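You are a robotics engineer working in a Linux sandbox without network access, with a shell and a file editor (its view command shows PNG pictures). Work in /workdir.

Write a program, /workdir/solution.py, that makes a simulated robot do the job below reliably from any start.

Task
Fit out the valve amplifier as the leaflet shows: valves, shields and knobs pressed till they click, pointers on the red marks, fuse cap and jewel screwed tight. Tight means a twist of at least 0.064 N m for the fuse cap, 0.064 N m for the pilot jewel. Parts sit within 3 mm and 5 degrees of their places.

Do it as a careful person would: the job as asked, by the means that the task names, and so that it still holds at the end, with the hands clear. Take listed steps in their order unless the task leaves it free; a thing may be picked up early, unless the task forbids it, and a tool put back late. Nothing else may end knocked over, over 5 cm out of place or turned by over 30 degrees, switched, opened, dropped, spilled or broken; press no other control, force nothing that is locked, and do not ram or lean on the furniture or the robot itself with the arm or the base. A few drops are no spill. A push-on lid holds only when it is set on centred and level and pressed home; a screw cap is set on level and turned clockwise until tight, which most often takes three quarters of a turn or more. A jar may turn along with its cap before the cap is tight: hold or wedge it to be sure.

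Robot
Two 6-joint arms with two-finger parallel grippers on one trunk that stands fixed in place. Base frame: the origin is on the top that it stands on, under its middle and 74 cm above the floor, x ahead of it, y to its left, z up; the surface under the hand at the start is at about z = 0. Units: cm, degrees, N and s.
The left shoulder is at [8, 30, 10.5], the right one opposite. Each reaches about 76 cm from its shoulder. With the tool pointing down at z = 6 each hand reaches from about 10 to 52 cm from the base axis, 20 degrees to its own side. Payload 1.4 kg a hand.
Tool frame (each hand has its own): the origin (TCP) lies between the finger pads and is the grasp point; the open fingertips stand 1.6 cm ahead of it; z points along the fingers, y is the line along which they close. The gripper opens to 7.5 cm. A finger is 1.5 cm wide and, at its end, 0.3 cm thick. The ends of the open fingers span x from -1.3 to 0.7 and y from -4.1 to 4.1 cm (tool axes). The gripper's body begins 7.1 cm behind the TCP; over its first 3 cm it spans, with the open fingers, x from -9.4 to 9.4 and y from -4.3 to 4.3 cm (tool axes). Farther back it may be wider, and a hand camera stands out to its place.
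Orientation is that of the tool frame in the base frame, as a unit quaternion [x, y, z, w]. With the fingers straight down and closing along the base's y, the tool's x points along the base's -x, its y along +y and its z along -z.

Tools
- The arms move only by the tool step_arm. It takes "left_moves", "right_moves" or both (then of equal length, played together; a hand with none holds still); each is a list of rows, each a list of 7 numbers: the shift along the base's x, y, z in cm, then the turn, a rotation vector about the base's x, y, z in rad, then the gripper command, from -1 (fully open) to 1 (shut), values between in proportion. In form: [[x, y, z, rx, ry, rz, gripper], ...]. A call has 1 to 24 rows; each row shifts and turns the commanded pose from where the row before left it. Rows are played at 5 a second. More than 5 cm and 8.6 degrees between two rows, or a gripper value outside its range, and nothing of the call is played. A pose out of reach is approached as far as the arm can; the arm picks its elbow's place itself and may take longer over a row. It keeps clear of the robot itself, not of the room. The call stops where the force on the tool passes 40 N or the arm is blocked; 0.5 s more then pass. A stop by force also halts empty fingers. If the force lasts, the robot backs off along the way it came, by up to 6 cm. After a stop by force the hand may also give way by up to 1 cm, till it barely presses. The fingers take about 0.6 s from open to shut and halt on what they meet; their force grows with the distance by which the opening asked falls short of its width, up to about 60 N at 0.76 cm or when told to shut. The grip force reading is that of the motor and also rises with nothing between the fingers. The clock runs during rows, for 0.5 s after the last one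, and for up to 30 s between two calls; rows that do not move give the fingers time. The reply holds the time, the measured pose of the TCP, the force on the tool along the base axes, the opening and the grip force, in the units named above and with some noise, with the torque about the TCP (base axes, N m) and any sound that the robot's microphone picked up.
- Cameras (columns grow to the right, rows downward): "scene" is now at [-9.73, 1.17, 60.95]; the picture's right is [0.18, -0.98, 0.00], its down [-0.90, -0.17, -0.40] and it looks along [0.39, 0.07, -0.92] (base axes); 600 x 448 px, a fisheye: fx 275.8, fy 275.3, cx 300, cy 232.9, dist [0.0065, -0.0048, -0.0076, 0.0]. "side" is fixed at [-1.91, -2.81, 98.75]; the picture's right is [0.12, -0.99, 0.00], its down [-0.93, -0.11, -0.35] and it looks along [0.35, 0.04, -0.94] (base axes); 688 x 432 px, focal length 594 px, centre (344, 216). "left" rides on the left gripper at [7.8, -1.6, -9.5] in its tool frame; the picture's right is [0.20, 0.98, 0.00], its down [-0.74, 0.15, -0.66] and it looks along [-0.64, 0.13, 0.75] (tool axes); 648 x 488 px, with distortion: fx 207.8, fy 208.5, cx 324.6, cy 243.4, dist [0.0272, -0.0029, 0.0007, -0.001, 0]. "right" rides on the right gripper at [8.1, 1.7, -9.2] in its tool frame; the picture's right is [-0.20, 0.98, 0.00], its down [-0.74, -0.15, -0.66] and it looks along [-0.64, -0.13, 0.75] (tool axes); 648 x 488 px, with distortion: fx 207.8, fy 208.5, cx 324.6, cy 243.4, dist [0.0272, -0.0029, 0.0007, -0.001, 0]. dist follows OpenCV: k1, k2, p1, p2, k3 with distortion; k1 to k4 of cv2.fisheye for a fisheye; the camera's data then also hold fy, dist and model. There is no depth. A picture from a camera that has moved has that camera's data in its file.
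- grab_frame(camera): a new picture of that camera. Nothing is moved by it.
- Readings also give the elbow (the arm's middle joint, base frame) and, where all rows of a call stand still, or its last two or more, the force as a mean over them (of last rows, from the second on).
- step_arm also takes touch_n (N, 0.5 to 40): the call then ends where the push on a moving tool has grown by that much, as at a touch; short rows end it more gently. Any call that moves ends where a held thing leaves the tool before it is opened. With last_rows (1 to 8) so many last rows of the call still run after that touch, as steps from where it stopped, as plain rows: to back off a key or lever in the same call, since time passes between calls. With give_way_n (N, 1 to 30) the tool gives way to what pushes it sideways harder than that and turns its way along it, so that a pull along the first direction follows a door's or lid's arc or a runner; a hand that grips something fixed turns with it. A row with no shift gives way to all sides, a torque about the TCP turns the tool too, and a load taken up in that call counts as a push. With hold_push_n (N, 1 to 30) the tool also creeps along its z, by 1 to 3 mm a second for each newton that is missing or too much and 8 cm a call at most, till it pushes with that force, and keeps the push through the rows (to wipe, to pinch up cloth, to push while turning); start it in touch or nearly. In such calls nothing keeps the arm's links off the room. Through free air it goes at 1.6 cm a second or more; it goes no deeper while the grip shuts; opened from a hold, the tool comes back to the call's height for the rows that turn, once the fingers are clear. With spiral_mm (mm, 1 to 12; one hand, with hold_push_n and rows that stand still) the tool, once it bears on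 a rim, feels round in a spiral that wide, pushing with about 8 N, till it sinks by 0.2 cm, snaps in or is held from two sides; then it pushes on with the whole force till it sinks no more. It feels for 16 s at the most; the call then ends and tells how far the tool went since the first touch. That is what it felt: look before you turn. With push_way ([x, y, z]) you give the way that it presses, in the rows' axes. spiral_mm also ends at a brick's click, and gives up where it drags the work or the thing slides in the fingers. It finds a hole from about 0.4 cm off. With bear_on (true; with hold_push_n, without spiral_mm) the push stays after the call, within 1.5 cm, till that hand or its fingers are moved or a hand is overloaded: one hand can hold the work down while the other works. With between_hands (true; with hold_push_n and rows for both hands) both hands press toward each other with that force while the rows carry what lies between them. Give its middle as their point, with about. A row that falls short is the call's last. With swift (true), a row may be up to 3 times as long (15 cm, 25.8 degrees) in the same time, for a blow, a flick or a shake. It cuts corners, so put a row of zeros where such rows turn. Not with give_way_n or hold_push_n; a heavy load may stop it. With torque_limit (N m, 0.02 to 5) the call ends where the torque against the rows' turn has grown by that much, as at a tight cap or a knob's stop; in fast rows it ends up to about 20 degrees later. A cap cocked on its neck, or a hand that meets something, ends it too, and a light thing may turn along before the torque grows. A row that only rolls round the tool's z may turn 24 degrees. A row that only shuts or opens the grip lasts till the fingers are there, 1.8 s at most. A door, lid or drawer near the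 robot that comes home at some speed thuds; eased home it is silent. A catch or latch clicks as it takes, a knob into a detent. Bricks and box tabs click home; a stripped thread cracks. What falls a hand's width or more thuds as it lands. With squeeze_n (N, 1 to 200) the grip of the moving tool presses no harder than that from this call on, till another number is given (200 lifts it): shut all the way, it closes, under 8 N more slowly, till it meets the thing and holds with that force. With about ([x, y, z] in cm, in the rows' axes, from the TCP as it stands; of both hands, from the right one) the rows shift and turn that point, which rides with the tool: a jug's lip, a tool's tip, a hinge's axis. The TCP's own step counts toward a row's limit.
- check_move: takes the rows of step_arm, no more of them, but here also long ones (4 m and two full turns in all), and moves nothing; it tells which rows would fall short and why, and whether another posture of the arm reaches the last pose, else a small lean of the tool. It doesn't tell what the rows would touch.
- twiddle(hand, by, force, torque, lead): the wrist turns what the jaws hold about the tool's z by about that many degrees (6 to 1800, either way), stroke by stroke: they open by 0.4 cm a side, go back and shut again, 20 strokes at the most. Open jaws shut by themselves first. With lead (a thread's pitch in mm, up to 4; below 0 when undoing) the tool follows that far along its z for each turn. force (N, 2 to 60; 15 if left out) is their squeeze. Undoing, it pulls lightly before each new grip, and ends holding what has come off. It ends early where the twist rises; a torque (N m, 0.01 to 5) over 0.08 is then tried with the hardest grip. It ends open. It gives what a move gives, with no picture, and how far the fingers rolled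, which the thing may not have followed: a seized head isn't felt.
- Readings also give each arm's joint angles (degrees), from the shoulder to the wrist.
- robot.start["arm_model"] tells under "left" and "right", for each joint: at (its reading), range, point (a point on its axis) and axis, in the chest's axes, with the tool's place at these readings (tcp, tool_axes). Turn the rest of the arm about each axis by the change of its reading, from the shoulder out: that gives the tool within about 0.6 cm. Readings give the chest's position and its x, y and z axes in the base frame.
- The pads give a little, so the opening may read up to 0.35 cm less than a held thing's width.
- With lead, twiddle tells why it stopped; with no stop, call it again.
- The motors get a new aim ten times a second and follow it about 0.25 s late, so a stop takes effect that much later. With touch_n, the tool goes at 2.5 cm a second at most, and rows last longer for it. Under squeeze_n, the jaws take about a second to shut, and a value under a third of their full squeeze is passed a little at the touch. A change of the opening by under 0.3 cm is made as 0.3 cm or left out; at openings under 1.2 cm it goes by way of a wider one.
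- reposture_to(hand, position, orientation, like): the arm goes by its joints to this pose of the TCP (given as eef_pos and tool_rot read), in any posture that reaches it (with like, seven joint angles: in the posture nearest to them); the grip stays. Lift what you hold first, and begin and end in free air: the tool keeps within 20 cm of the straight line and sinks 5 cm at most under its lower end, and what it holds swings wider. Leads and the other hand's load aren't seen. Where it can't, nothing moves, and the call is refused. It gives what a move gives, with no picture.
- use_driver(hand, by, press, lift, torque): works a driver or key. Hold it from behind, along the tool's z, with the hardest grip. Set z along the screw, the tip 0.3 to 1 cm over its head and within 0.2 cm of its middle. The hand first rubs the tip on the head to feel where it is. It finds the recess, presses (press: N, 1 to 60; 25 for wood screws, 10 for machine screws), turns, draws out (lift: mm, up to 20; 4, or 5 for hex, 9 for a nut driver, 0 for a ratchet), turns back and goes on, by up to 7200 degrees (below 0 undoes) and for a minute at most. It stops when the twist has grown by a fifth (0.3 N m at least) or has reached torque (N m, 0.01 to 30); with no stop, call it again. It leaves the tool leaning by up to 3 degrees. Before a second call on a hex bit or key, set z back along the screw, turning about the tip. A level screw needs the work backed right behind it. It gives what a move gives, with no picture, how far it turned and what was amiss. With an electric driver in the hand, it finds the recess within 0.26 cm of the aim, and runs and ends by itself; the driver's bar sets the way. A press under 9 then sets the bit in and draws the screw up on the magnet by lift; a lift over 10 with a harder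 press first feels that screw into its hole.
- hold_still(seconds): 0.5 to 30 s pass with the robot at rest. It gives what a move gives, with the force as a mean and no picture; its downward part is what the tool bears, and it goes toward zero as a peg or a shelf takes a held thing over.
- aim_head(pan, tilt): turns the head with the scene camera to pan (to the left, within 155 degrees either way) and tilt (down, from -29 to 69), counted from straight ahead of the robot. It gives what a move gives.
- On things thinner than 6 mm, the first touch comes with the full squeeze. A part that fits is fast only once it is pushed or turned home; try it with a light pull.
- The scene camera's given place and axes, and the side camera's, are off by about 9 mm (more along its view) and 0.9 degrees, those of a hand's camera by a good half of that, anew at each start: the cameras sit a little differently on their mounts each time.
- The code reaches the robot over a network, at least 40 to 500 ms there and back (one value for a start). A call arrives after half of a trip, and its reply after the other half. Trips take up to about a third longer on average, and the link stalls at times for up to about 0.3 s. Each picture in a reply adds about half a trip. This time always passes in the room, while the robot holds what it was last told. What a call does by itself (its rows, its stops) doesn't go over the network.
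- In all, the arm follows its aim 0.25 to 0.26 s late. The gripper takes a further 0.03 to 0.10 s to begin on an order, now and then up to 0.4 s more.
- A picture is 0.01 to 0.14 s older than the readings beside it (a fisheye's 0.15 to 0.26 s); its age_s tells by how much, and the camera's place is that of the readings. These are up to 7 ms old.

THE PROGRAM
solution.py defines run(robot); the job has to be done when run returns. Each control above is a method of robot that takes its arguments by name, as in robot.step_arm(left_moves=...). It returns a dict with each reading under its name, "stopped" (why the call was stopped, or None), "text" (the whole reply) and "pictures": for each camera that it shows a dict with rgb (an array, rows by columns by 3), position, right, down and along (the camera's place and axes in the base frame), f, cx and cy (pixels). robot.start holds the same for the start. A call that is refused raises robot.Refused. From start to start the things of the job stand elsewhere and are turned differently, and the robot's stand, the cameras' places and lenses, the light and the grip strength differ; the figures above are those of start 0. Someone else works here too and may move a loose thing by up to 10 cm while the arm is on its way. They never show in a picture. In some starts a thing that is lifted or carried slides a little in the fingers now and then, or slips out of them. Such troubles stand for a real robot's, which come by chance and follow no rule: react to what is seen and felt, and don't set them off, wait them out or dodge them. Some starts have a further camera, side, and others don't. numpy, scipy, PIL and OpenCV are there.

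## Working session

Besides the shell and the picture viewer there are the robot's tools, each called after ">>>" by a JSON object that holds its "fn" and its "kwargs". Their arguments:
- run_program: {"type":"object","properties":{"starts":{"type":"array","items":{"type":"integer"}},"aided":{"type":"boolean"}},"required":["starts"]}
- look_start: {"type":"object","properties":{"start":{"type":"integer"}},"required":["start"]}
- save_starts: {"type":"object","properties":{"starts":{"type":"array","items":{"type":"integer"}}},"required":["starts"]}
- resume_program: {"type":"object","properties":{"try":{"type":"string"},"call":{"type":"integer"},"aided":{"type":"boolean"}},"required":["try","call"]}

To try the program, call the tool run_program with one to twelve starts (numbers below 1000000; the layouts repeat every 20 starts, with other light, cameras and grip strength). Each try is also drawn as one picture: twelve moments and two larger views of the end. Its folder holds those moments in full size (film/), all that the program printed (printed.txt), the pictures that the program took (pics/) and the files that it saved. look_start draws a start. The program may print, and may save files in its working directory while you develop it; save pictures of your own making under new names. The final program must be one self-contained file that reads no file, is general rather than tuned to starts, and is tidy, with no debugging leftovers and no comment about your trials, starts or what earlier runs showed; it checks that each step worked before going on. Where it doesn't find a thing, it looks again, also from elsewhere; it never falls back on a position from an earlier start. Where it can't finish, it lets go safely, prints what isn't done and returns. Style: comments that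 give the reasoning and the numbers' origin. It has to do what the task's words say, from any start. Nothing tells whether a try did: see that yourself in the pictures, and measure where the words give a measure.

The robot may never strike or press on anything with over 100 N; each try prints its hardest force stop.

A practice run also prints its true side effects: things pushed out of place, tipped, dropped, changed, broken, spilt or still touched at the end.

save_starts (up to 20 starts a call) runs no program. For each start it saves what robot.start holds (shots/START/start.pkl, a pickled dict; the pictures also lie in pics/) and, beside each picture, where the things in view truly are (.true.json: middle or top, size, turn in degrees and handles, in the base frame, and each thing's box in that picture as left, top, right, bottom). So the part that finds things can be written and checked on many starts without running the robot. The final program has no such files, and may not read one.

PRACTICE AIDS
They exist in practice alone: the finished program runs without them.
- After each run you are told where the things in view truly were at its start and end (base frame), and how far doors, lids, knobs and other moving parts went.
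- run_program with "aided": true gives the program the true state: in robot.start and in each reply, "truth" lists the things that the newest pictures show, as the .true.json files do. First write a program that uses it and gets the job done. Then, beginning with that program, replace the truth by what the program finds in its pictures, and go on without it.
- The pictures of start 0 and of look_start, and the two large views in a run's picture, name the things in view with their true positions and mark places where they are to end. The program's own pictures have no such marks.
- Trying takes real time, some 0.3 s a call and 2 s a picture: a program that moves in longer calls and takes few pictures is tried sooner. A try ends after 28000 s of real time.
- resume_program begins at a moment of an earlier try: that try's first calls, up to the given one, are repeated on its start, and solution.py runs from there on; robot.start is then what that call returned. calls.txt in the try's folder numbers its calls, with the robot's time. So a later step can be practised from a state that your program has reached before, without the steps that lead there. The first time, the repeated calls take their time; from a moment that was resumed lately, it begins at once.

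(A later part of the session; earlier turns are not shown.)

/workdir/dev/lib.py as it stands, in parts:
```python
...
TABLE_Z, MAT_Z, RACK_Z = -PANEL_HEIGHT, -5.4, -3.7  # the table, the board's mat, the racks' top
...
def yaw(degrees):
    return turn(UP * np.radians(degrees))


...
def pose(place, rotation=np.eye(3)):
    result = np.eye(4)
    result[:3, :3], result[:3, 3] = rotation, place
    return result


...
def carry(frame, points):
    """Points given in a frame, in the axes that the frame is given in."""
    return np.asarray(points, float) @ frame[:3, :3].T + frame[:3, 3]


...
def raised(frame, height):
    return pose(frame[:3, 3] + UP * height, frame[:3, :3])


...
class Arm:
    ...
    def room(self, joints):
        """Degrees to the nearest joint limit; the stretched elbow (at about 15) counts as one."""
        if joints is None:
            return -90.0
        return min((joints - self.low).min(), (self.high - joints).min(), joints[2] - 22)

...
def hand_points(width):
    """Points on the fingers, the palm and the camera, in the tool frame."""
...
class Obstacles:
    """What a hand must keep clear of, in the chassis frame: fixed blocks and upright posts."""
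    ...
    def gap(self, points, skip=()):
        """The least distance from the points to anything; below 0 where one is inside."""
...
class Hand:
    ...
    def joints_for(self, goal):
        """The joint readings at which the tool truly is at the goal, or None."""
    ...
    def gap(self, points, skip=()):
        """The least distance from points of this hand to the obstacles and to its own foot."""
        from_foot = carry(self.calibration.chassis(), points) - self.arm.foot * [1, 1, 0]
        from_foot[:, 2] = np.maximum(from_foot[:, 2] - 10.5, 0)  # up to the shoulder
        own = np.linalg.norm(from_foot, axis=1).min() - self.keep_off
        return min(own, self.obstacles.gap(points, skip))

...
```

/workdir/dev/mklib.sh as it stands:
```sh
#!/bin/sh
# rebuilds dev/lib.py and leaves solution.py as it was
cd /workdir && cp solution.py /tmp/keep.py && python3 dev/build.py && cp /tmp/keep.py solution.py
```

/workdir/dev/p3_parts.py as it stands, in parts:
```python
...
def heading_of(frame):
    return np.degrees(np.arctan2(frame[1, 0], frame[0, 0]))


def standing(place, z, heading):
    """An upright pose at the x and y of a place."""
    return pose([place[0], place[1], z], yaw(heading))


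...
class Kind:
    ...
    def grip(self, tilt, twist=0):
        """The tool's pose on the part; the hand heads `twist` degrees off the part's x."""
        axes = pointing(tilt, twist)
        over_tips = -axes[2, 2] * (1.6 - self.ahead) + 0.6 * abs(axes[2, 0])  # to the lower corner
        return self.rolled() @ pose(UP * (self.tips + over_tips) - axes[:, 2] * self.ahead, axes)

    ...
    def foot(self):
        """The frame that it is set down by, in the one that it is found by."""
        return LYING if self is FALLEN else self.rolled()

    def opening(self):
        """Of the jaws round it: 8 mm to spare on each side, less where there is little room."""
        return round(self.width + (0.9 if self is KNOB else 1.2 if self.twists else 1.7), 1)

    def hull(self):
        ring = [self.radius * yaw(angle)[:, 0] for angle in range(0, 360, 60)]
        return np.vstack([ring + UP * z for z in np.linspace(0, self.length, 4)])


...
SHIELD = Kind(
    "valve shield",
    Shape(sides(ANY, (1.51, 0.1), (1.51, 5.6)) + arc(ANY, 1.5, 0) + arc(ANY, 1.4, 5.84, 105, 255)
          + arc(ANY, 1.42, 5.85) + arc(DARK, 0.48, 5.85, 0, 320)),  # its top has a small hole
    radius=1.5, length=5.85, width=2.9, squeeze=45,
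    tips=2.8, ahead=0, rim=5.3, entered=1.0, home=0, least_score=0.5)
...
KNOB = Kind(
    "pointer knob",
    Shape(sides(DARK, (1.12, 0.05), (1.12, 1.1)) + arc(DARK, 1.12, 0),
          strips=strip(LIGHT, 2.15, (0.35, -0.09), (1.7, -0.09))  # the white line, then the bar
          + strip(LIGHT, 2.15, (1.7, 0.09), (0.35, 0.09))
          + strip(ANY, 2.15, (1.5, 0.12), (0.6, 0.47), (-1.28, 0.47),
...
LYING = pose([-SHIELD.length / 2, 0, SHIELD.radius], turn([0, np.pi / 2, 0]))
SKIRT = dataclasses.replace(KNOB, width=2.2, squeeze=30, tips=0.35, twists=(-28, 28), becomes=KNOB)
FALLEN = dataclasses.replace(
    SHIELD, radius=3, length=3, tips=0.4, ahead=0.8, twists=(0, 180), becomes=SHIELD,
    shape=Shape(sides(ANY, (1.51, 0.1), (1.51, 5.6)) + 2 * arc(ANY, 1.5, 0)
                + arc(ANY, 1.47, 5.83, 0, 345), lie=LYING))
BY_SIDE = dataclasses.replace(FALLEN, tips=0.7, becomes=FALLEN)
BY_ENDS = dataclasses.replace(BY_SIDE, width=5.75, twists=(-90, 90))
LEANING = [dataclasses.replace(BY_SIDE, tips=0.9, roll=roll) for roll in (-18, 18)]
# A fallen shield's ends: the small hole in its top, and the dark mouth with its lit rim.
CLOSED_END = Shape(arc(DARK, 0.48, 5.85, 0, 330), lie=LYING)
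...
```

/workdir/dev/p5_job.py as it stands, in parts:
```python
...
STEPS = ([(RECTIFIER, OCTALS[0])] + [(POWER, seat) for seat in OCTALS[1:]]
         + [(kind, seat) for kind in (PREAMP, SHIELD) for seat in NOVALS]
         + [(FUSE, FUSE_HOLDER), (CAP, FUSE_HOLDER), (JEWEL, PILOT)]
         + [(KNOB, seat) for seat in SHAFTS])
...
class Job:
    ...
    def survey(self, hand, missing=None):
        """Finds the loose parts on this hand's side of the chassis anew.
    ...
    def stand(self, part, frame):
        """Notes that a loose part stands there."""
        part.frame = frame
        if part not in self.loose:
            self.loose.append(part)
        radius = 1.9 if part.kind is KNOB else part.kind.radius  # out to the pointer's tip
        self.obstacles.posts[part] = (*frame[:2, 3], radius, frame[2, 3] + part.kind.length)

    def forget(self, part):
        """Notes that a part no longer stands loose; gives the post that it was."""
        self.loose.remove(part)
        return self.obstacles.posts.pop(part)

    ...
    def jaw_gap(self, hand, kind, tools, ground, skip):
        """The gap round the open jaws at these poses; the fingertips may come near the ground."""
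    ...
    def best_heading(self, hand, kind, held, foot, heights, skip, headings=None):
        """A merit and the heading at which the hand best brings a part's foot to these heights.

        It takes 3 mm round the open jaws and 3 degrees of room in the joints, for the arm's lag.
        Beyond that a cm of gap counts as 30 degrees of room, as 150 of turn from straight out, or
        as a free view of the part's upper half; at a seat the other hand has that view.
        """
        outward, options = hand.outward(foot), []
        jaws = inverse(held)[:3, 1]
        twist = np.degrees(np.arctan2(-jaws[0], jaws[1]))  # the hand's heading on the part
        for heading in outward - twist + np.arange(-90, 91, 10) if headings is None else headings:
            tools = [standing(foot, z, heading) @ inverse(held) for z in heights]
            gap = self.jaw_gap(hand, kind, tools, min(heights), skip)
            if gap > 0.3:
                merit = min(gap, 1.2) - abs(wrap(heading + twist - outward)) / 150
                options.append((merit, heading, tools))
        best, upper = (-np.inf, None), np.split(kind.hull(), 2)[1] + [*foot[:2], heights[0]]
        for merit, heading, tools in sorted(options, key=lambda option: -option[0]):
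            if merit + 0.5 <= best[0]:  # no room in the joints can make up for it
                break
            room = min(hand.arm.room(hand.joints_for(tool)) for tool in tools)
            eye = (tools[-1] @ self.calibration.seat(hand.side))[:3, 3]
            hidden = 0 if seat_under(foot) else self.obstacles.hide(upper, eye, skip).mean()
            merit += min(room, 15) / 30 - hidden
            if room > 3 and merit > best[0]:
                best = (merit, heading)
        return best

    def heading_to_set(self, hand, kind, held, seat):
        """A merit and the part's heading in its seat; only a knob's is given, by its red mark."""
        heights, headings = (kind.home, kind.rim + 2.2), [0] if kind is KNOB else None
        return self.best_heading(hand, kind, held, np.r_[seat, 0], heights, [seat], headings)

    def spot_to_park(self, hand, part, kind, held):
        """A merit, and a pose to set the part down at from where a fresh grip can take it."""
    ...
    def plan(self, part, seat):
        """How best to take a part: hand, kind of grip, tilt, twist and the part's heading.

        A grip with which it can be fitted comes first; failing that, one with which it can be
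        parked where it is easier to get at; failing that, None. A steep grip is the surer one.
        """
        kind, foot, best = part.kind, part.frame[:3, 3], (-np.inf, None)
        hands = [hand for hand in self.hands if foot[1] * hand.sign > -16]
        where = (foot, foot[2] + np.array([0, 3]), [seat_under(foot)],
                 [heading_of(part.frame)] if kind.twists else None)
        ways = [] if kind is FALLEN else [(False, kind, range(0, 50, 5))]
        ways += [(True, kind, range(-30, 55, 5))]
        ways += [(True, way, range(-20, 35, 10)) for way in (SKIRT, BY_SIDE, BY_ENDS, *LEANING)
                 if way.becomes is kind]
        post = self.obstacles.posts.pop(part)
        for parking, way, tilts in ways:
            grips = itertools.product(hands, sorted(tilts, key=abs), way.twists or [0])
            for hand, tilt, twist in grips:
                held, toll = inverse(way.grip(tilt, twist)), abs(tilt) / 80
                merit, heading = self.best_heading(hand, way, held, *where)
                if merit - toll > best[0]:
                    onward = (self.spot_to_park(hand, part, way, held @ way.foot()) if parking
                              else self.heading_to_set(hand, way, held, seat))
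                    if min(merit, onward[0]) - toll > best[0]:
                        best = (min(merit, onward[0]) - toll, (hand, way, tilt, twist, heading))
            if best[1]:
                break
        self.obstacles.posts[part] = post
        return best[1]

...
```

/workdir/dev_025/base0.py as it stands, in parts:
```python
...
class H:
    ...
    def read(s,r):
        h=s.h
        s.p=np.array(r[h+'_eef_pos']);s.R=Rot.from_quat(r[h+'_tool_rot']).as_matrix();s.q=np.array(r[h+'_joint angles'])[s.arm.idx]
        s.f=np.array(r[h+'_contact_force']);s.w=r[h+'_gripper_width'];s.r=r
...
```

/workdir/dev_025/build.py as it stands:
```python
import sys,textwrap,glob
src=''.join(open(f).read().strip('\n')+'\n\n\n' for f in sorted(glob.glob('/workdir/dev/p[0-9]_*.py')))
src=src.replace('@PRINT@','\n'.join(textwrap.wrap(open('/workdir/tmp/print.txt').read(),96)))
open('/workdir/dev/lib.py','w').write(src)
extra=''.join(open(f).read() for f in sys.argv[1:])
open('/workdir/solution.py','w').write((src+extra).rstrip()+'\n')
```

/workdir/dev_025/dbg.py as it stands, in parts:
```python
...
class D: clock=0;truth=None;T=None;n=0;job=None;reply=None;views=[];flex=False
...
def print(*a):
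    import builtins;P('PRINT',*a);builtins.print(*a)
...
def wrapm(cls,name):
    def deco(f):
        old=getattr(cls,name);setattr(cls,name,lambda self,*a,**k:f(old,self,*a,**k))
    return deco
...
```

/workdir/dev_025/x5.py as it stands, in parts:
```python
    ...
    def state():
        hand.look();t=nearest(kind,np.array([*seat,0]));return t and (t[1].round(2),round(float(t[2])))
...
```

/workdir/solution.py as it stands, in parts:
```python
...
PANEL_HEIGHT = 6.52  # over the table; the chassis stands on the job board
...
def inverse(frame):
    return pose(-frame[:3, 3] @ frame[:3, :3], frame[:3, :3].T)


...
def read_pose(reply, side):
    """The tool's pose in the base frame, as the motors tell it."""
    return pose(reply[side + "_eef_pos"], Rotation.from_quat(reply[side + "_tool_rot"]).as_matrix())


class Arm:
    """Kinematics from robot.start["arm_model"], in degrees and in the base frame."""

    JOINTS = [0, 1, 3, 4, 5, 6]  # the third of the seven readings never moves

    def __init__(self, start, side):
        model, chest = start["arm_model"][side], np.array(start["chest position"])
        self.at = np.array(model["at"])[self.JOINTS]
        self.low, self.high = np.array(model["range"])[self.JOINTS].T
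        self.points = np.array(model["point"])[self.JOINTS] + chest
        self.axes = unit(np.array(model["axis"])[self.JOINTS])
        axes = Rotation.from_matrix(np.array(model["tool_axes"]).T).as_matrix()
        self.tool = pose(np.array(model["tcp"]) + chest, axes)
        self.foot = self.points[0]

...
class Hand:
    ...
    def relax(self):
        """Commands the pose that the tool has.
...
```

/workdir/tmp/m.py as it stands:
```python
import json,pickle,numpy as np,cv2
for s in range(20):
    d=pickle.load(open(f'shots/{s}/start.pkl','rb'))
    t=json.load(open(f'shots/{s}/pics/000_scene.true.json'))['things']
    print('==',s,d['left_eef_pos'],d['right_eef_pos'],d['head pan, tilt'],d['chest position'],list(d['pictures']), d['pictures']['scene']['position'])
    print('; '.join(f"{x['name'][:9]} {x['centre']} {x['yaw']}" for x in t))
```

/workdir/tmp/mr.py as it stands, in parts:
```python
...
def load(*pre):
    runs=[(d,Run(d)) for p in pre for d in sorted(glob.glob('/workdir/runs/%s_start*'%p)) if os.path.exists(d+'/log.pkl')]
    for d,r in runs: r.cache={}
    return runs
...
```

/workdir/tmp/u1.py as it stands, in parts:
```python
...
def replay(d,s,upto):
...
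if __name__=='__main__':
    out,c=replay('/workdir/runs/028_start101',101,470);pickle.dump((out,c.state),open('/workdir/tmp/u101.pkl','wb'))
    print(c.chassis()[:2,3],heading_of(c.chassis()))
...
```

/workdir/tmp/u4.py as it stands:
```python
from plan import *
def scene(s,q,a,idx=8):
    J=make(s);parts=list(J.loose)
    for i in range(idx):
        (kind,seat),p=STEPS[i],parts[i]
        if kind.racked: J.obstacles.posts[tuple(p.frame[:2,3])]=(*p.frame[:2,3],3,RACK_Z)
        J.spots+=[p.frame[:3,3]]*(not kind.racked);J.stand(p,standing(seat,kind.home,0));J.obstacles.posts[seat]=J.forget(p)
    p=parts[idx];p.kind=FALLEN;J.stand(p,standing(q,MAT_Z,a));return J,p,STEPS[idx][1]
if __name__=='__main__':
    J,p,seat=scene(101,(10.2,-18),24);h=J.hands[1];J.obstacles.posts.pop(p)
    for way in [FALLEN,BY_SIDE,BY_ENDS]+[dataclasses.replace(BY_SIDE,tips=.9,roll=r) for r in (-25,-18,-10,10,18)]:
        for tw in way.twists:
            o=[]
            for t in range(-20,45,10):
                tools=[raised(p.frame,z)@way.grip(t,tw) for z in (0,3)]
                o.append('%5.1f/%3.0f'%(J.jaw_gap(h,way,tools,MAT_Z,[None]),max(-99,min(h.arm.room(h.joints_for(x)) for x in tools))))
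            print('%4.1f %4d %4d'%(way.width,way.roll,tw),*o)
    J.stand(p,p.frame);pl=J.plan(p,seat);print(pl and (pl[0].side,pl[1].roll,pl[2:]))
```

View /workdir/tmp/u5.png

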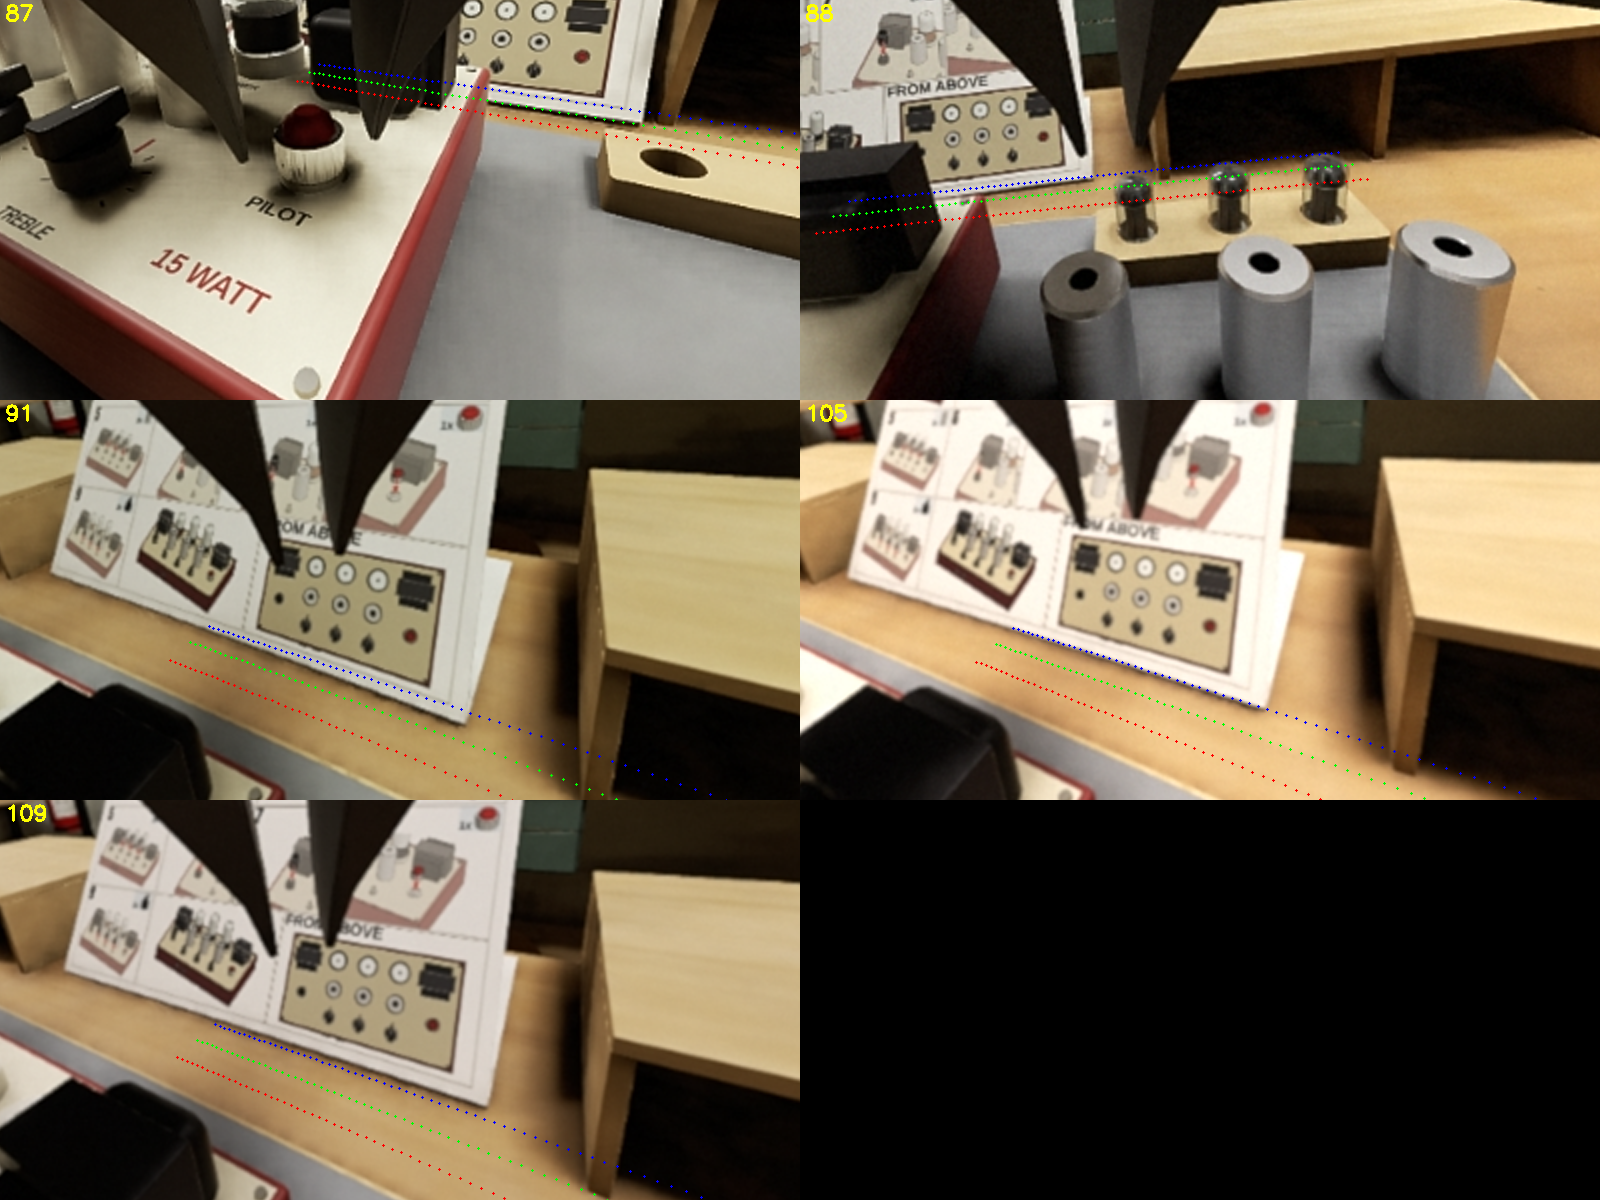

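```bash
cd /workdir/tmp && cat > u6.py <<'E'
from u4 import *
J,p,seat=scene(101,(10.2,-18),24);h=J.hands[1];J.obstacles.posts.pop(p)
Obstacles.BLOCKS[3,0]=27.5
def parts_gap(way,tools):
    points=hand_points(way.opening());least=np.where(points[:,2]>-.5,MAT_Z+1.2,-np.inf);P=np.array([carry(t,points) for t in tools]);P[...,2]=np.maximum(P[...,2],least);P=P.reshape(-1,3)
    B=Obstacles.BLOCKS;o={}
    for name,b in zip(['body','T+','T-','leaf','mat'],B):
        x=Obstacles();x.BLOCKS=b[None];o[name]=x.gap(P)
    x=Obstacles();x.BLOCKS=B[1:2];x.posts={k:v for k,v in J.obstacles.posts.items() if v[3]==RACK_Z};o['rack']=x.gap(P)
    x.posts={k:v for k,v in J.obstacles.posts.items() if v[3]!=RACK_Z};o['post']=x.gap(P)
    k=min(o,key=o.get);return o[k],k
for shift in (-1.5,0,1.5):
  print('shift',shift)
  for r in (-10,0,10,18,25):
    way=dataclasses.replace(BY_SIDE,tips=.9 if r else .7,roll=r);o=[]
    for t in range(10,55,5):
        tools=[raised(p.frame@pose([shift,0,0]),z)@way.grip(t,0) for z in (0,3)];o.append('%5.1f %-4s'%parts_gap(way,tools))
    print('%4d'%r,*o)
E
python3 u6.py
```

```text
shift -1.5
 -10  -1.3 T-    -1.3 T-    -1.2 T-    -1.2 T-    -1.0 T-    -1.1 T-    -0.9 T-    -0.9 T-    -1.2 post
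   0  -0.5 rack  -0.5 T-    -0.4 rack  -0.4 rack  -0.4 rack  -0.4 rack  -0.5 rack  -0.5 rack  -0.9 post
  10  -0.9 leaf  -0.5 rack  -0.5 rack  -0.5 rack  -0.5 rack  -0.5 rack  -0.5 rack  -0.5 rack  -0.4 rack
  18  -1.4 leaf  -0.7 leaf  -0.5 rack  -0.5 rack  -0.5 rack  -0.5 rack  -0.5 rack  -0.5 rack  -0.5 rack
  25  -1.8 leaf  -1.1 leaf  -0.5 rack  -0.5 rack  -0.5 rack  -0.5 rack  -0.5 rack  -0.5 rack  -0.5 rack
shift 0
 -10  -1.5 T-    -1.2 T-    -1.3 T-    -1.3 T-    -1.2 T-    -1.3 T-    -1.1 T-    -1.0 T-    -1.0 T-  
   0  -1.7 leaf  -1.0 leaf  -0.4 leaf  -0.5 T-    -0.3 T-    -0.1 body  -0.3 body  -0.2 body  -0.9 post
  10  -2.3 leaf  -1.6 leaf  -1.0 leaf  -0.3 leaf   0.1 rack  -0.0 rack  -0.0 rack   0.0 rack  -0.2 post
  18  -2.8 leaf  -2.1 leaf  -1.5 leaf  -0.8 leaf  -0.1 leaf  -0.0 rack   0.0 rack   0.0 rack  -0.1 rack
  25  -3.2 leaf  -2.5 leaf  -1.8 leaf  -1.2 leaf  -0.5 leaf  -0.0 rack  -0.2 rack  -0.3 rack  -0.5 rack
shift 1.5
 -10  -2.5 leaf  -1.8 leaf  -1.5 T-    -1.2 T-    -1.4 T-    -1.2 T-    -1.6 T-    -1.4 T-    -1.0 T-  
   0  -3.1 leaf  -2.4 leaf  -1.7 leaf  -1.0 leaf  -0.5 body  -0.5 T-    -0.3 T-    -0.5 body  -0.4 body
  10  -3.6 leaf  -3.0 leaf  -2.4 leaf  -1.7 leaf  -0.9 leaf  -0.1 leaf   0.0 body   0.1 body   0.1 body
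  18  -4.0 leaf  -3.4 leaf  -2.8 leaf  -2.2 leaf  -1.4 leaf  -0.7 leaf   0.1 leaf   0.4 body   0.4 body
  25  -4.5 leaf  -3.9 leaf  -3.2 leaf  -2.6 leaf  -1.9 leaf  -1.1 leaf  -0.3 leaf   0.2 rack   0.0 rack
```

```bash
cd /workdir/tmp && cat > u7.py <<'E'
from rl import *
# every displacement of a loose part that the aided runs logged
for d in sorted(glob.glob('/workdir/runs/0*_start*')):
    if not os.path.exists(d+'/log.pkl') or os.path.basename(d)[:3] not in ('013','014','018','021','023','027'): continue
    try: log=pickle.load(open(d+'/log.pkl','rb'))
    except Exception: continue
    home={'valve shield':[(1.5,-21.5-6.2*k) for k in range(3)],'pointer knob':[(-5.6,y) for y in(-21.2,-27.5,-33.6)],'fuse cap':[(-5.7,30)],'pilot jewel':[(-5.7,23.5)]};seen=[]
    for l in log:
        if l['what']=='view':
            for name,p,a,t in l['truth']:
                if name in home and p[2]<-4.5 and abs(p[1])>16 and min(np.linalg.norm(p[:2]-h) for h in home[name])>1.5 and all(np.linalg.norm(p[:2]-q)>1 for q in seen):
                    seen.append(p[:2]);print(os.path.basename(d),l['n'],name,p.round(1),'tilt',t,round(a))
E
python3 u7.py
```

```text
013_start12 620 pointer knob [  0.3 -24.4  -5.4] tilt 0 33
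013_start14 732 pointer knob [  1.6 -28.1  -5.4] tilt 0 9
013_start17 275 valve shield [  3.2 -31.3  -5.4] tilt 0 1
013_start2 198 valve shield [ -2.2 -27.5  -5.4] tilt 0 0
013_start3 584 pointer knob [  0.1 -19.   -5.4] tilt 0 32
013_start5 708 pointer knob [  1.8 -34.2  -5.4] tilt 0 -17
013_start7 729 pointer knob [  1.4 -27.8  -5.4] tilt 0 11
013_start8 47 valve shield [ -1.8 -29.4  -5.4] tilt 0 -1
013_start8 632 pointer knob [  1.7 -33.8  -5.4] tilt 0 -18
014_start25 439 fuse cap [-2.9 25.2 -5.4] tilt 0 3
014_start25 669 pointer knob [  1.8 -34.1  -5.4] tilt 0 -17
014_start25 682 pointer knob [  1.9 -28.1  -5.4] tilt 0 -30
014_start26 219 valve shield [ -2.  -31.7  -5.4] tilt 0 0
014_start27 666 pointer knob [  1.5 -27.6  -5.4] tilt 0 11
014_start28 776 pointer knob [  1.5 -27.8  -5.4] tilt 0 -3
014_start30 50 valve shield [  3.9 -23.4  -6.8] tilt 90 62
018_start33 572 pointer knob [ -1.  -27.7  -5.4] tilt 0 32
018_start34 667 pointer knob [  1.7 -27.8  -5.4] tilt 0 10
018_start36 158 valve shield [ -3.  -23.7  -5.4] tilt 0 -1
018_start37 477 pilot jewel [-3.6 31.6 -5.4] tilt 0 17
021_start45 583 pointer knob [  1.4 -34.   -5.4] tilt 0 -17
021_start45 639 pointer knob [  2.  -21.6  -5.4] tilt 0 1
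023_start48 593 pointer knob [  1.7 -21.5  -5.4] tilt 0 12
023_start68 210 valve shield [  6.6 -18.7  -5.4] tilt 0 -2
023_start68 586 pointer knob [  1.5 -27.8  -5.4] tilt 0 -3
027_start105 365 fuse cap [-3.3 28.2 -5.4] tilt 0 0
027_start105 575 pointer knob [  1.4 -33.9  -5.4] tilt 0 13
027_start105 600 pointer knob [  1.8 -21.7  -5.4] tilt 0 -14
027_start109 556 pointer knob [  1.2 -27.8  -5.4] tilt 0 33
027_start87 674 pointer knob [  1.7 -27.7  -5.4] tilt 0 12
027_start88 605 pointer knob [ -1.3 -27.3  -5.4] tilt 0 33
027_start91 367 fuse cap [-3.9 32.6 -5.4] tilt 0 -1
```

```bash
cd /workdir/tmp && cat > u8.py <<'E'
from u4 import *
def samples(n,seed=1):
    rng=np.random.default_rng(seed);out=[]
    real=Obstacles();real.BLOCKS=np.array([[0,0,8.5,16,0],[9,-28.5,1.9,7.5,RACK_Z]]);real.posts={k:(-5.6,y,1.3,-3.2) for k,y in enumerate((-21.2,-27.5,-33.6))}
    while len(out)<n:
        o=np.array([1.5,rng.choice([-21.5,-27.7,-33.9]),MAT_Z]);d=rng.uniform(-180,180);a=d+rng.normal()*25
        q=o+yaw(d)[:,0]*rng.uniform(0,6)+yaw(a)[:,0]*4.4
        pts=carry(standing(q,MAT_Z,a)@LYING,np.vstack([SHIELD.hull(),SHIELD.hull()@yaw(30)]));pts[:,2]=np.maximum(pts[:,2],MAT_Z+1)
        if real.gap(pts)>.15 and -9.5<q[0]<13 and abs(q[1])<37: out.append((int(rng.integers(20)),q,a))
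    return out
if __name__=='__main__':
    Obstacles.BLOCKS[3,0]=27.5;R=[]
    for s,q,a in samples(80):
        J,p,seat=scene(s,q,a);h=J.hands[1];J.obstacles.posts.pop(p);best={}
        for name,ways,tilts in [('F',[FALLEN],range(-30,55,5)),('S',[BY_SIDE,BY_ENDS],range(-20,35,10)),('S45',[BY_SIDE,BY_ENDS],(40,50)),
                ('R12',[dataclasses.replace(BY_SIDE,tips=.9,roll=r) for r in(-12,12)],range(-20,55,10)),('R22',[dataclasses.replace(BY_SIDE,tips=1,roll=r) for r in(-22,22)],range(-20,55,10))]:
            g=-9
            for way in ways:
                for tw in way.twists:
                    for t in tilts:
                        tools=[raised(p.frame,z)@way.grip(t,tw) for z in (0,3)];x=J.jaw_gap(h,way,tools,MAT_Z,[None])
                        if x>g and min(h.arm.room(h.joints_for(T)) for T in tools)>3: g=x
            best[name]=g
        R.append(list(best.values()))
        if max(R[-1][:2])<=.3: print(s,q[:2],round(a),np.array(R[-1]))
    R=np.maximum.accumulate(np.array(R),1)
    for lim in (.3,.1,0,-.2): print(lim,dict(zip(best,(R<=lim).sum(0).tolist())))
E
time python3 u8.py
```

```text
8 [  9.8 -18.2] 25 [-0.2 -0.3 -0.1 -0.  -0.3]
17 [  4.9 -19.5] 77 [ 0.  -0.   0.1  0.5  0.8]
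2 [  3.8 -27.7] 62 [-0.3 -0.  -0.2  0.   0.4]
9 [ -2.4 -19.2] 150 [-0.3 -0.3 -0.  -0.3 -0.3]
2 [  3.9 -29.4] 57 [ 0.1  0.1 -0.   0.4  0.7]
16 [ -2.1 -28.8] -136 [-0.4  0.3  0.3 -0.2  0.1]
18 [ -2.9 -31.7] 151 [-0.7 -0.1 -0.2 -0.3 -0. ]
0.3 {'F': 25, 'S': 7, 'S45': 7, 'R12': 5, 'R22': 4}
0.1 {'F': 21, 'S': 5, 'S45': 4, 'R12': 4, 'R22': 3}
0 {'F': 16, 'S': 4, 'S45': 4, 'R12': 3, 'R22': 3}
-0.2 {'F': 12, 'S': 1, 'S45': 0, 'R12': 0, 'R22': 0}
real	0m47.232s
user	0m47.216s
sys	0m0.128s
```

```bash
cd /workdir && python3 - <<'E'
import glob,os
pics=sorted([os.path.basename(f)[:-4] for f in glob.glob('runs/028_start101/pics/*.png')],key=lambda n:int(n.split('_')[0]))[4:]
g=[l.split() for l in open('runs/028_start101/calls.txt') if 'grab_frame' in l]
print(len(pics),len(g))
for p,c in zip(pics,g):
    if 345<int(p[:3])<372: print(p,c)
E
python3 - <<'E'
p='/workdir/dev/p3_parts.py';s=open(p).read()
s=s.replace('''LEANING = [dataclasses.replace(BY_SIDE, tips=0.9, roll=roll) for roll in (-18, 18)]
''','''LEANING = [dataclasses.replace(BY_SIDE, tips=0.9, roll=roll) for roll in (-22, -11, 11, 22)]
''')
open(p,'w').write(s)
E
dev/mklib.sh; cd tmp; cat > u9.py <<'E'
from u4 import *
J,p,seat=scene(101,(10.2,-18),24);h=J.hands[1];J.obstacles.posts.pop(p)
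import types
for rack in ('posts','box'):
  if rack=='box':
    J.obstacles.posts={k:v for k,v in J.obstacles.posts.items() if v[3]!=RACK_Z};J.obstacles.BLOCKS=np.vstack([Obstacles.BLOCKS,[9,-28.5,1.9,7.5,RACK_Z]])
  for op in (4.1,3.7):
    for r in (0,6,11,15,22):
        way=dataclasses.replace(BY_SIDE,tips=.9 if r else .7,roll=r,width=op-1.2)
        print(rack,op,r,*['%5.2f'%J.jaw_gap(h,way,[raised(p.frame,z)@way.grip(t,0) for z in (0,3)],MAT_Z,[None]) for t in range(30,55,5)])
E
python3 u9.py
```

```text
275 275
347_left ['306', '603.1', 's', 'grab_frame']
348_right ['307', '603.6', 's', 'grab_frame']
351_right ['309', '609.4', 's', 'grab_frame']
360_left ['318', '621.0', 's', 'grab_frame']
361_right ['319', '621.4', 's', 'grab_frame']
363_right ['321', '626.7', 's', 'grab_frame']
365_right ['323', '630.6', 's', 'grab_frame']
367_right ['325', '633.3', 's', 'grab_frame']
369_right ['327', '637.0', 's', 'grab_frame']
371_right ['329', '640.0', 's', 'grab_frame']
posts 4.1 0 -0.34 -0.14 -0.28 -0.24 -0.92
posts 4.1 6 -0.78  0.02 -0.01  0.00 -0.39
posts 4.1 11 -1.12 -0.34 -0.01  0.00 -0.11
posts 4.1 15 -1.39 -0.62 -0.00  0.01  0.02
posts 4.1 22 -1.82 -1.07 -0.27 -0.17 -0.33
posts 3.7 0 -0.28  0.02 -0.16 -0.05 -0.92
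posts 3.7 6 -0.70  0.10  0.16  0.14 -0.39
posts 3.7 11 -1.04 -0.26  0.13  0.14 -0.11
posts 3.7 15 -1.31 -0.54  0.13  0.14  0.07
posts 3.7 22 -1.74 -0.99 -0.20 -0.09 -0.26
box 4.1 0 -0.34 -0.14 -0.28 -0.24 -0.92
box 4.1 6 -0.78  0.02 -0.01  0.09 -0.39
box 4.1 11 -1.12 -0.34  0.20  0.24 -0.11
box 4.1 15 -1.39 -0.62  0.19  0.19  0.02
box 4.1 22 -1.82 -1.07 -0.27 -0.17 -0.33
box 3.7 0 -0.28  0.02 -0.16 -0.05 -0.92
box 3.7 6 -0.70  0.10  0.18  0.27 -0.39
box 3.7 11 -1.04 -0.26  0.28  0.32 -0.11
box 3.7 15 -1.31 -0.54  0.27  0.24  0.07
box 3.7 22 -1.74 -0.99 -0.20 -0.09 -0.22
```

```bash
cd /workdir && python3 - <<'E'
p='/workdir/dev/p3_parts.py';s=open(p).read()
s=s.replace('''LEANING = [dataclasses.replace(BY_SIDE, tips=0.9, roll=roll) for roll in (-22, -11, 11, 22)]
''','''LEANING = [dataclasses.replace(BY_SIDE, tips=0.9, roll=roll) for roll in (12, -12, 24, -24)]
''')
s=s.replace('''        return round(self.width + (0.9 if self is KNOB else 1.2 if self.twists else 1.7), 1)
''','''        cramped = self is KNOB or self.roll
        return round(self.width + (0.9 if cramped else 1.2 if self.twists else 1.7), 1)
''')
open(p,'w').write(s)
p='/workdir/dev/p5_job.py';s=open(p).read()
s=s.replace('''        ways += [(True, way, range(-20, 35, 10)) for way in (SKIRT, BY_SIDE, BY_ENDS, *LEANING)
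                 if way.becomes is kind]
''','''        ways += [(True, way, range(-20, 45 if way.roll else 35, 10))
                 for way in (SKIRT, BY_SIDE, BY_ENDS, *LEANING) if way.becomes is kind]
''')
s=s.replace("            if gap > 0.3:\n","            if gap > (0 if kind.roll else 0.3):\n")
open(p,'w').write(s)
E
dev/mklib.sh; cd tmp; cat > u10.py <<'E'
from u4 import *
def chain(J,p,seat,say=print):
    for k in range(6):
        pl=J.plan(p,seat)
        if not pl: say('   NONE');return None
        h,way,tilt,tw,hd=pl;J.forget(p);held=inverse(way.grip(tilt,tw))@way.foot()
        name={id(FALLEN):'FALLEN',id(BY_SIDE):'SIDE',id(BY_ENDS):'ENDS',id(SHIELD):'SHIELD'}.get(id(way),'LEAN%d'%way.roll)
        if way is SHIELD and J.heading_to_set(h,way,held,seat)[1] is not None: say('  ',h.side,name,tilt,'fit');return k
        m,sp=J.spot_to_park(h,p,way,held);say('  ',h.side,name,tilt,tw,'->',sp[:3,3],round(heading_of(sp)),'%.1f'%m)
        p.kind=way.becomes;J.stand(p,sp)
if __name__=='__main__':
    t=time.time();print(chain(*scene(101,(10.2,-18),24)),time.time()-t)
E
python3 u10.py
cat > mk8.py <<'E'
from u1 import *
import base64,zlib
out,c=replay('/workdir/runs/028_start101',101,361)
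st=pickle.load(open('/workdir/shots/101/start.pkl','rb'))
data=dict(state=c.state.tolist(),cover=c.cover.tolist(),seats={k:v.tolist() for k,v in c.seats.items()},last={k:v.tolist() for k,v in c.last_seen.items()},model=json.loads(json.dumps(st['arm_model'],default=lambda a:np.asarray(a).tolist())),chest=list(map(float,st['chest position'])))
open('/workdir/dev/x8.py','w').write('''
import json
DATA=json.loads(zlib.decompress(base64.b64decode(%r)))
@wrapm(Job,'__init__')
def _(old,self,robot):
    start=dict(robot.start);start.pop('truth',None);start['arm_model']=DATA['model'];start['chest position']=DATA['chest'];start['pictures']={}
    for sd in ('left','right'):
        g=read_pose(start,sd)@np.array(DATA['seats'][sd]);start['pictures'][sd]=dict(rgb=np.zeros((4,4,3)),f=1,cx=0,cy=0,position=g[:3,3],right=g[:3,0],down=g[:3,1],along=g[:3,2])
    class R:
        Refused=robot.Refused
        def __getattr__(s,n): return getattr(robot,n)
    R.start=start;old(self,R());D.T=pose([32.6,1.5,PANEL_HEIGHT],yaw(1.4))
def prepare(self):
    c=self.calibration;c.state,c.cover=np.array(DATA['state']),np.array(DATA['cover']);c.last_seen={k:np.array(v) for k,v in DATA['last'].items()}
    for kind,seat in STEPS[:8]: self.obstacles.posts[seat]=(*seat,kind.radius,kind.home+kind.length)
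    for k in range(3): self.obstacles.posts[9,-23.5-5*k]=(9,-23.5-5*k,3,RACK_Z)
    self.spots=[np.array([1.5,y,MAT_Z]) for y in (-27.7,-33.9)];self.steps=STEPS[8:9]+STEPS[12:]
    self.obstacles.posts['left']=(0,30,13,RACK_Z+2);self.seen_by[SHIELD]=self.hands[1]
    for h in self.hands: h.opening=h.width;h.relax()
    self.survey(self.hands[1]);self.steps=STEPS[8:9]
Job.prepare=prepare
''' % base64.b64encode(zlib.compress(json.dumps(data).encode())))
E
python3 mk8.py; cd ..; python3 dev/build.py dev/dbg.py dev/x8.py; python3 -m py_compile solution.py && echo built
```

```text
   right LEAN12 40 0 -> [  1.5 -27.7  -5.4] -8 1.5
   right FALLEN -15 0 -> [-6.5  9.5  0. ] 53 1.6
   right SHIELD 40 fit
2 7.6987903118133545
built
```

>>> {"fn": "resume_program", "kwargs": {"try": "028_start101", "call": 320, "aided": true}}

```text
start 101: the program ran to its end; ended at 823 s after 81 calls; force stops 0; side effects: none; picture: runs/030_start101/film.png
truly, at the start (base frame, cm): amplifier chassis middle [32.6, 1.5, 6.4], turned -89.0 degrees; mains fuse middle [33.8, 32.6, 2.7], turned -89.0 degrees; rectifier valve middle [34.0, 26.1, 5.6], turned -89.0 degrees; power valve middle [40.3, 32.7, 6.3], turned -89.0 degrees; power valve middle [40.5, 26.2, 6.3], turned -89.0 degrees; preamp valve middle [42.2, -21.7, 3.8], turned -89.0 degrees; preamp valve middle [42.4, -26.7, 3.8], turned -89.0 degrees; preamp valve middle [42.5, -31.7, 3.8], turned -89.0 degrees; valve shield middle [34.7, -19.9, 4.0], turned -89.0 degrees; valve shield middle [34.8, -26.1, 4.0], turned -89.0 degrees; valve shield middle [35.0, -32.3, 4.0], turned -89.0 degrees; fuse cap middle [26.2, 31.4, 2.5], turned -89.0 degrees; pilot jewel middle [26.3, 24.9, 2.1], turned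 -89.0 degrees; pointer knob middle [27.7, -19.7, 2.2], turned -54.0 degrees; pointer knob middle [27.8, -26.2, 2.2], turned -139.0 degrees; pointer knob middle [28.0, -32.1, 2.2], turned -74.0 degrees
truly, at the end (base frame, cm): amplifier chassis middle [32.6, 1.5, 6.4], turned -89.0 degrees; rectifier valve middle [37.3, 7.5, 10.5], turned -147.0 degrees; power valve middle [37.5, -4.1, 11.2], turned -172.0 degrees; power valve middle [37.4, 1.7, 11.2], turned -145.0 degrees; preamp valve middle [32.1, 7.3, 9.3], turned -67.0 degrees; preamp valve middle [32.2, 1.5, 9.3], turned -74.0 degrees; preamp valve middle [32.4, -4.3, 9.3], turned -72.0 degrees; valve shield middle [32.4, -4.3, 9.4], turned -102.0 degrees; valve shield middle [32.1, 7.3, 9.4], turned -82.0 degrees; valve shield middle [32.2, 1.5, 9.4], turned -64.0 degrees; fuse cap middle [26.2, 31.4, 2.5], turned -89.0 degrees; pilot jewel middle [26.3, 24.9, 2.1], turned -89.0 degrees; pointer knob middle [27.7, -19.7, 2.2], turned -54.0 degrees; pointer knob middle [27.8, -26.2, 2.2], turned -139.0 degrees; pointer knob middle [28.0, -32.1, 2.2], turned -74.0 degrees; amplifier job board middle [34.1, 1.6, 1.5], turned -89.0 degrees
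All parts are fitted.
```

```bash
cd /workdir; cp solution.py tmp/test_030.py; cp sol_025.py solution.py; md5sum solution.py; ls runs | tail -4; cut -c1-230 runs/030_start101/out.txt | grep -v "settle x"; diff -r dev_025 dev -x lib.py -x __pycache__ | head -60
```

```text
ec8d6f42f6549df984c78179a6d41b3d  solution.py
028_start97
028_start98
028_start99
030_start101
  636 survey 8 [0, 9, 13] pointer knob [ -5.7 -33.6] 0.74; pointer knob [ -5.7 -21.2] 0.74; pointer knob [ -5.7 -27.4] 0.68; ~pointer knob [ 11.1 -33.5] 0.44
  636 == valve shield (-0.4, -5.8) call 8 cpu 7
  660 survey 18 [0, 9, 11, 0, 0] FALLEN24 [ 10.1 -17.9] 0.57; ~FALLEN24 [ 11.3 -17.4] 0.55; ~FALLEN92 [ 10.5 -32.7] 0.44; ~FALLEN92 [  9.1 -23.9] 0.43
  660  grasp right 40 24 SPARE 0 [ 10.14 -17.93  -5.4 ]
  694    sight 20 marks [0] score 0.62 at [ 10.44 -17.59  -5.56] moved [ 0.3   0.33 -0.16] tilt 0.0 yaw 24.9 | err [-0.03  0.27  1.28] tilt 90 yaw 23.6
  700    sight 23 marks [0] score 0.55 at [ 10.37 -17.65  -5.62] moved [-0.07 -0.05 -0.05] tilt 0.0 yaw 24.0 | err [-0.1   0.22  1.23] tilt 90 yaw 23.6
  706  grasped True 26 2.94
  706  set_down 26 [  1.5 -33.9  -5.4] -6
  720  grasp right -15 -6 SPARE 0 [  1.5 -33.9  -5.4]
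  727    sight 34 marks [0] score 0.73 at [  1.33 -34.12  -5.57] moved [-0.17 -0.22 -0.17] tilt 0.0 yaw -7.0 | err [-0.14  0.03  1.28] tilt 90 yaw -6.4
  731    sight 36 marks [0] score 0.7 at [  1.33 -34.05  -5.6 ] moved [ 0.    0.07 -0.03] tilt 0.0 yaw -6.5 | err [-0.13  0.1   1.24] tilt 90 yaw -6.4
  737  grasped True 39 2.94
  737  set_down 39 [-6.5  9.5  0. ] 52
  756  grasp right 40 62  [-6.5  9.5  0. ]
  763    sight 47 marks [14] score 0.77 at [-6.51  9.3  -0.03] moved [-0.01 -0.2  -0.03] tilt 0.0 yaw 61.9 | err [-0.03  0.03  0.02] tilt 0 yaw 26.6
  768    sight 50 marks [18] score 0.86 at [-6.52  9.28 -0.01] moved [-0.01 -0.01  0.02] tilt 0.0 yaw 61.9 | err [-0.04  0.02  0.04] tilt 0 yaw 26.6
  775  grasped True 53 2.94
  784    measure 58 marks [16, 21] score [0.9  0.67 0.1  0.   0.  ] at [-0.33 -5.81  6.33] moved [0.05 0.03 0.02] tilt 0.4 yaw 22.3 | err [-0.09 -0.02 -0.02] tilt 0 yaw -13.4
  793    measure 63 marks [16, 27] score [0.8  0.66 0.1  0.   0.  ] at [-0.49 -5.8   5.61] moved [-0.02 -0.01 -0.  ] tilt 0.2 yaw 22.5 | err [-0.05 -0.01 -0.05] tilt 0 yaw -12.4
  801     press 8 [-0.56 -5.94  0.  ] [-0.3 -0.5  6.5] 2.94 0
  802     press 11 [-0.51 -5.97 -0.08] [-0.4 -2.  12. ] 2.94 0
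  804     press 14 [-0.56 -6.   -0.15] [-0.7 -0.1 17. ] 2.94 0
  805     press 17 [-0.66 -6.18 -0.41] [-0.3  0.7 20.2] 2.94 0
  806     press 20 [-0.73 -6.32 -0.8 ] [-2.5 -2.8 20.5] 2.94 0
  807    ! 71 step_arm ['heard: snap']
  807     press 23 [-0.67 -6.37 -1.01] [-0.6 -0.2 25.2] 2.94 1
  809     press 0 [-0.26 -5.77 -0.11] [-2.5 -3.5  5.7] 2.94 1
  813    check 76 marks [16, 32] score 0.63 at [-0.41 -5.8  -0.01] moved [-0.01  0.   -0.01] tilt 0.0 yaw -0.0 | err [-0.06 -0.    0.03] tilt 0 yaw -13.4
  813  recover 76 [(array([10.21,  8.42,  9.87]), 1.52), (array([-0.41, -5.62,  7.45]), 4.62)]
  813    truth left 
  813    truth right 
  813    truth scene 
  823 PRINT All parts are fitted.
  823 END 81 cpu 185
Only in dev: mklib.sh
diff -r -x lib.py -x __pycache__ dev_025/p3_parts.py dev/p3_parts.py
222a223
>     roll: float = 0            # degrees by which the hand leans sideways round a lying part
234c235,239
<         return pose(UP * (self.tips + over_tips) - axes[:, 2] * self.ahead, axes)
---
>         return self.rolled() @ pose(UP * (self.tips + over_tips) - axes[:, 2] * self.ahead, axes)
> 
>     def rolled(self):
>         """A lying shield's frame, turned about its axis; being round, it is just as well there."""
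>         return LYING @ pose(np.zeros(3), yaw(self.roll)) @ inverse(LYING)
238c243
<         return self.shape.lie if self is FALLEN else np.eye(4)
---
>         return LYING if self is FALLEN else self.rolled()
242c247,248
<         return round(self.width + (0.9 if self is KNOB else 1.2 if self.twists else 1.7), 1)
---
>         cramped = self is KNOB or self.roll
>         return round(self.width + (0.9 if cramped else 1.2 if self.twists else 1.7), 1)
309a316
> LEANING = [dataclasses.replace(BY_SIDE, tips=0.9, roll=roll) for roll in (12, -12, 24, -24)]
diff -r -x lib.py -x __pycache__ dev_025/p5_job.py dev/p5_job.py
189c189
<             if gap > 0.3:
---
>             if gap > (0 if kind.roll else 0.3):
238,239c238,239
<         ways += [(True, way, range(-20, 35, 10)) for way in (SKIRT, BY_SIDE, BY_ENDS)
<                  if way.becomes is kind]
---
>         ways += [(True, way, range(-20, 45 if way.roll else 35, 10))
>                  for way in (SKIRT, BY_SIDE, BY_ENDS, *LEANING) if way.becomes is kind]
Only in dev: x8.py
```

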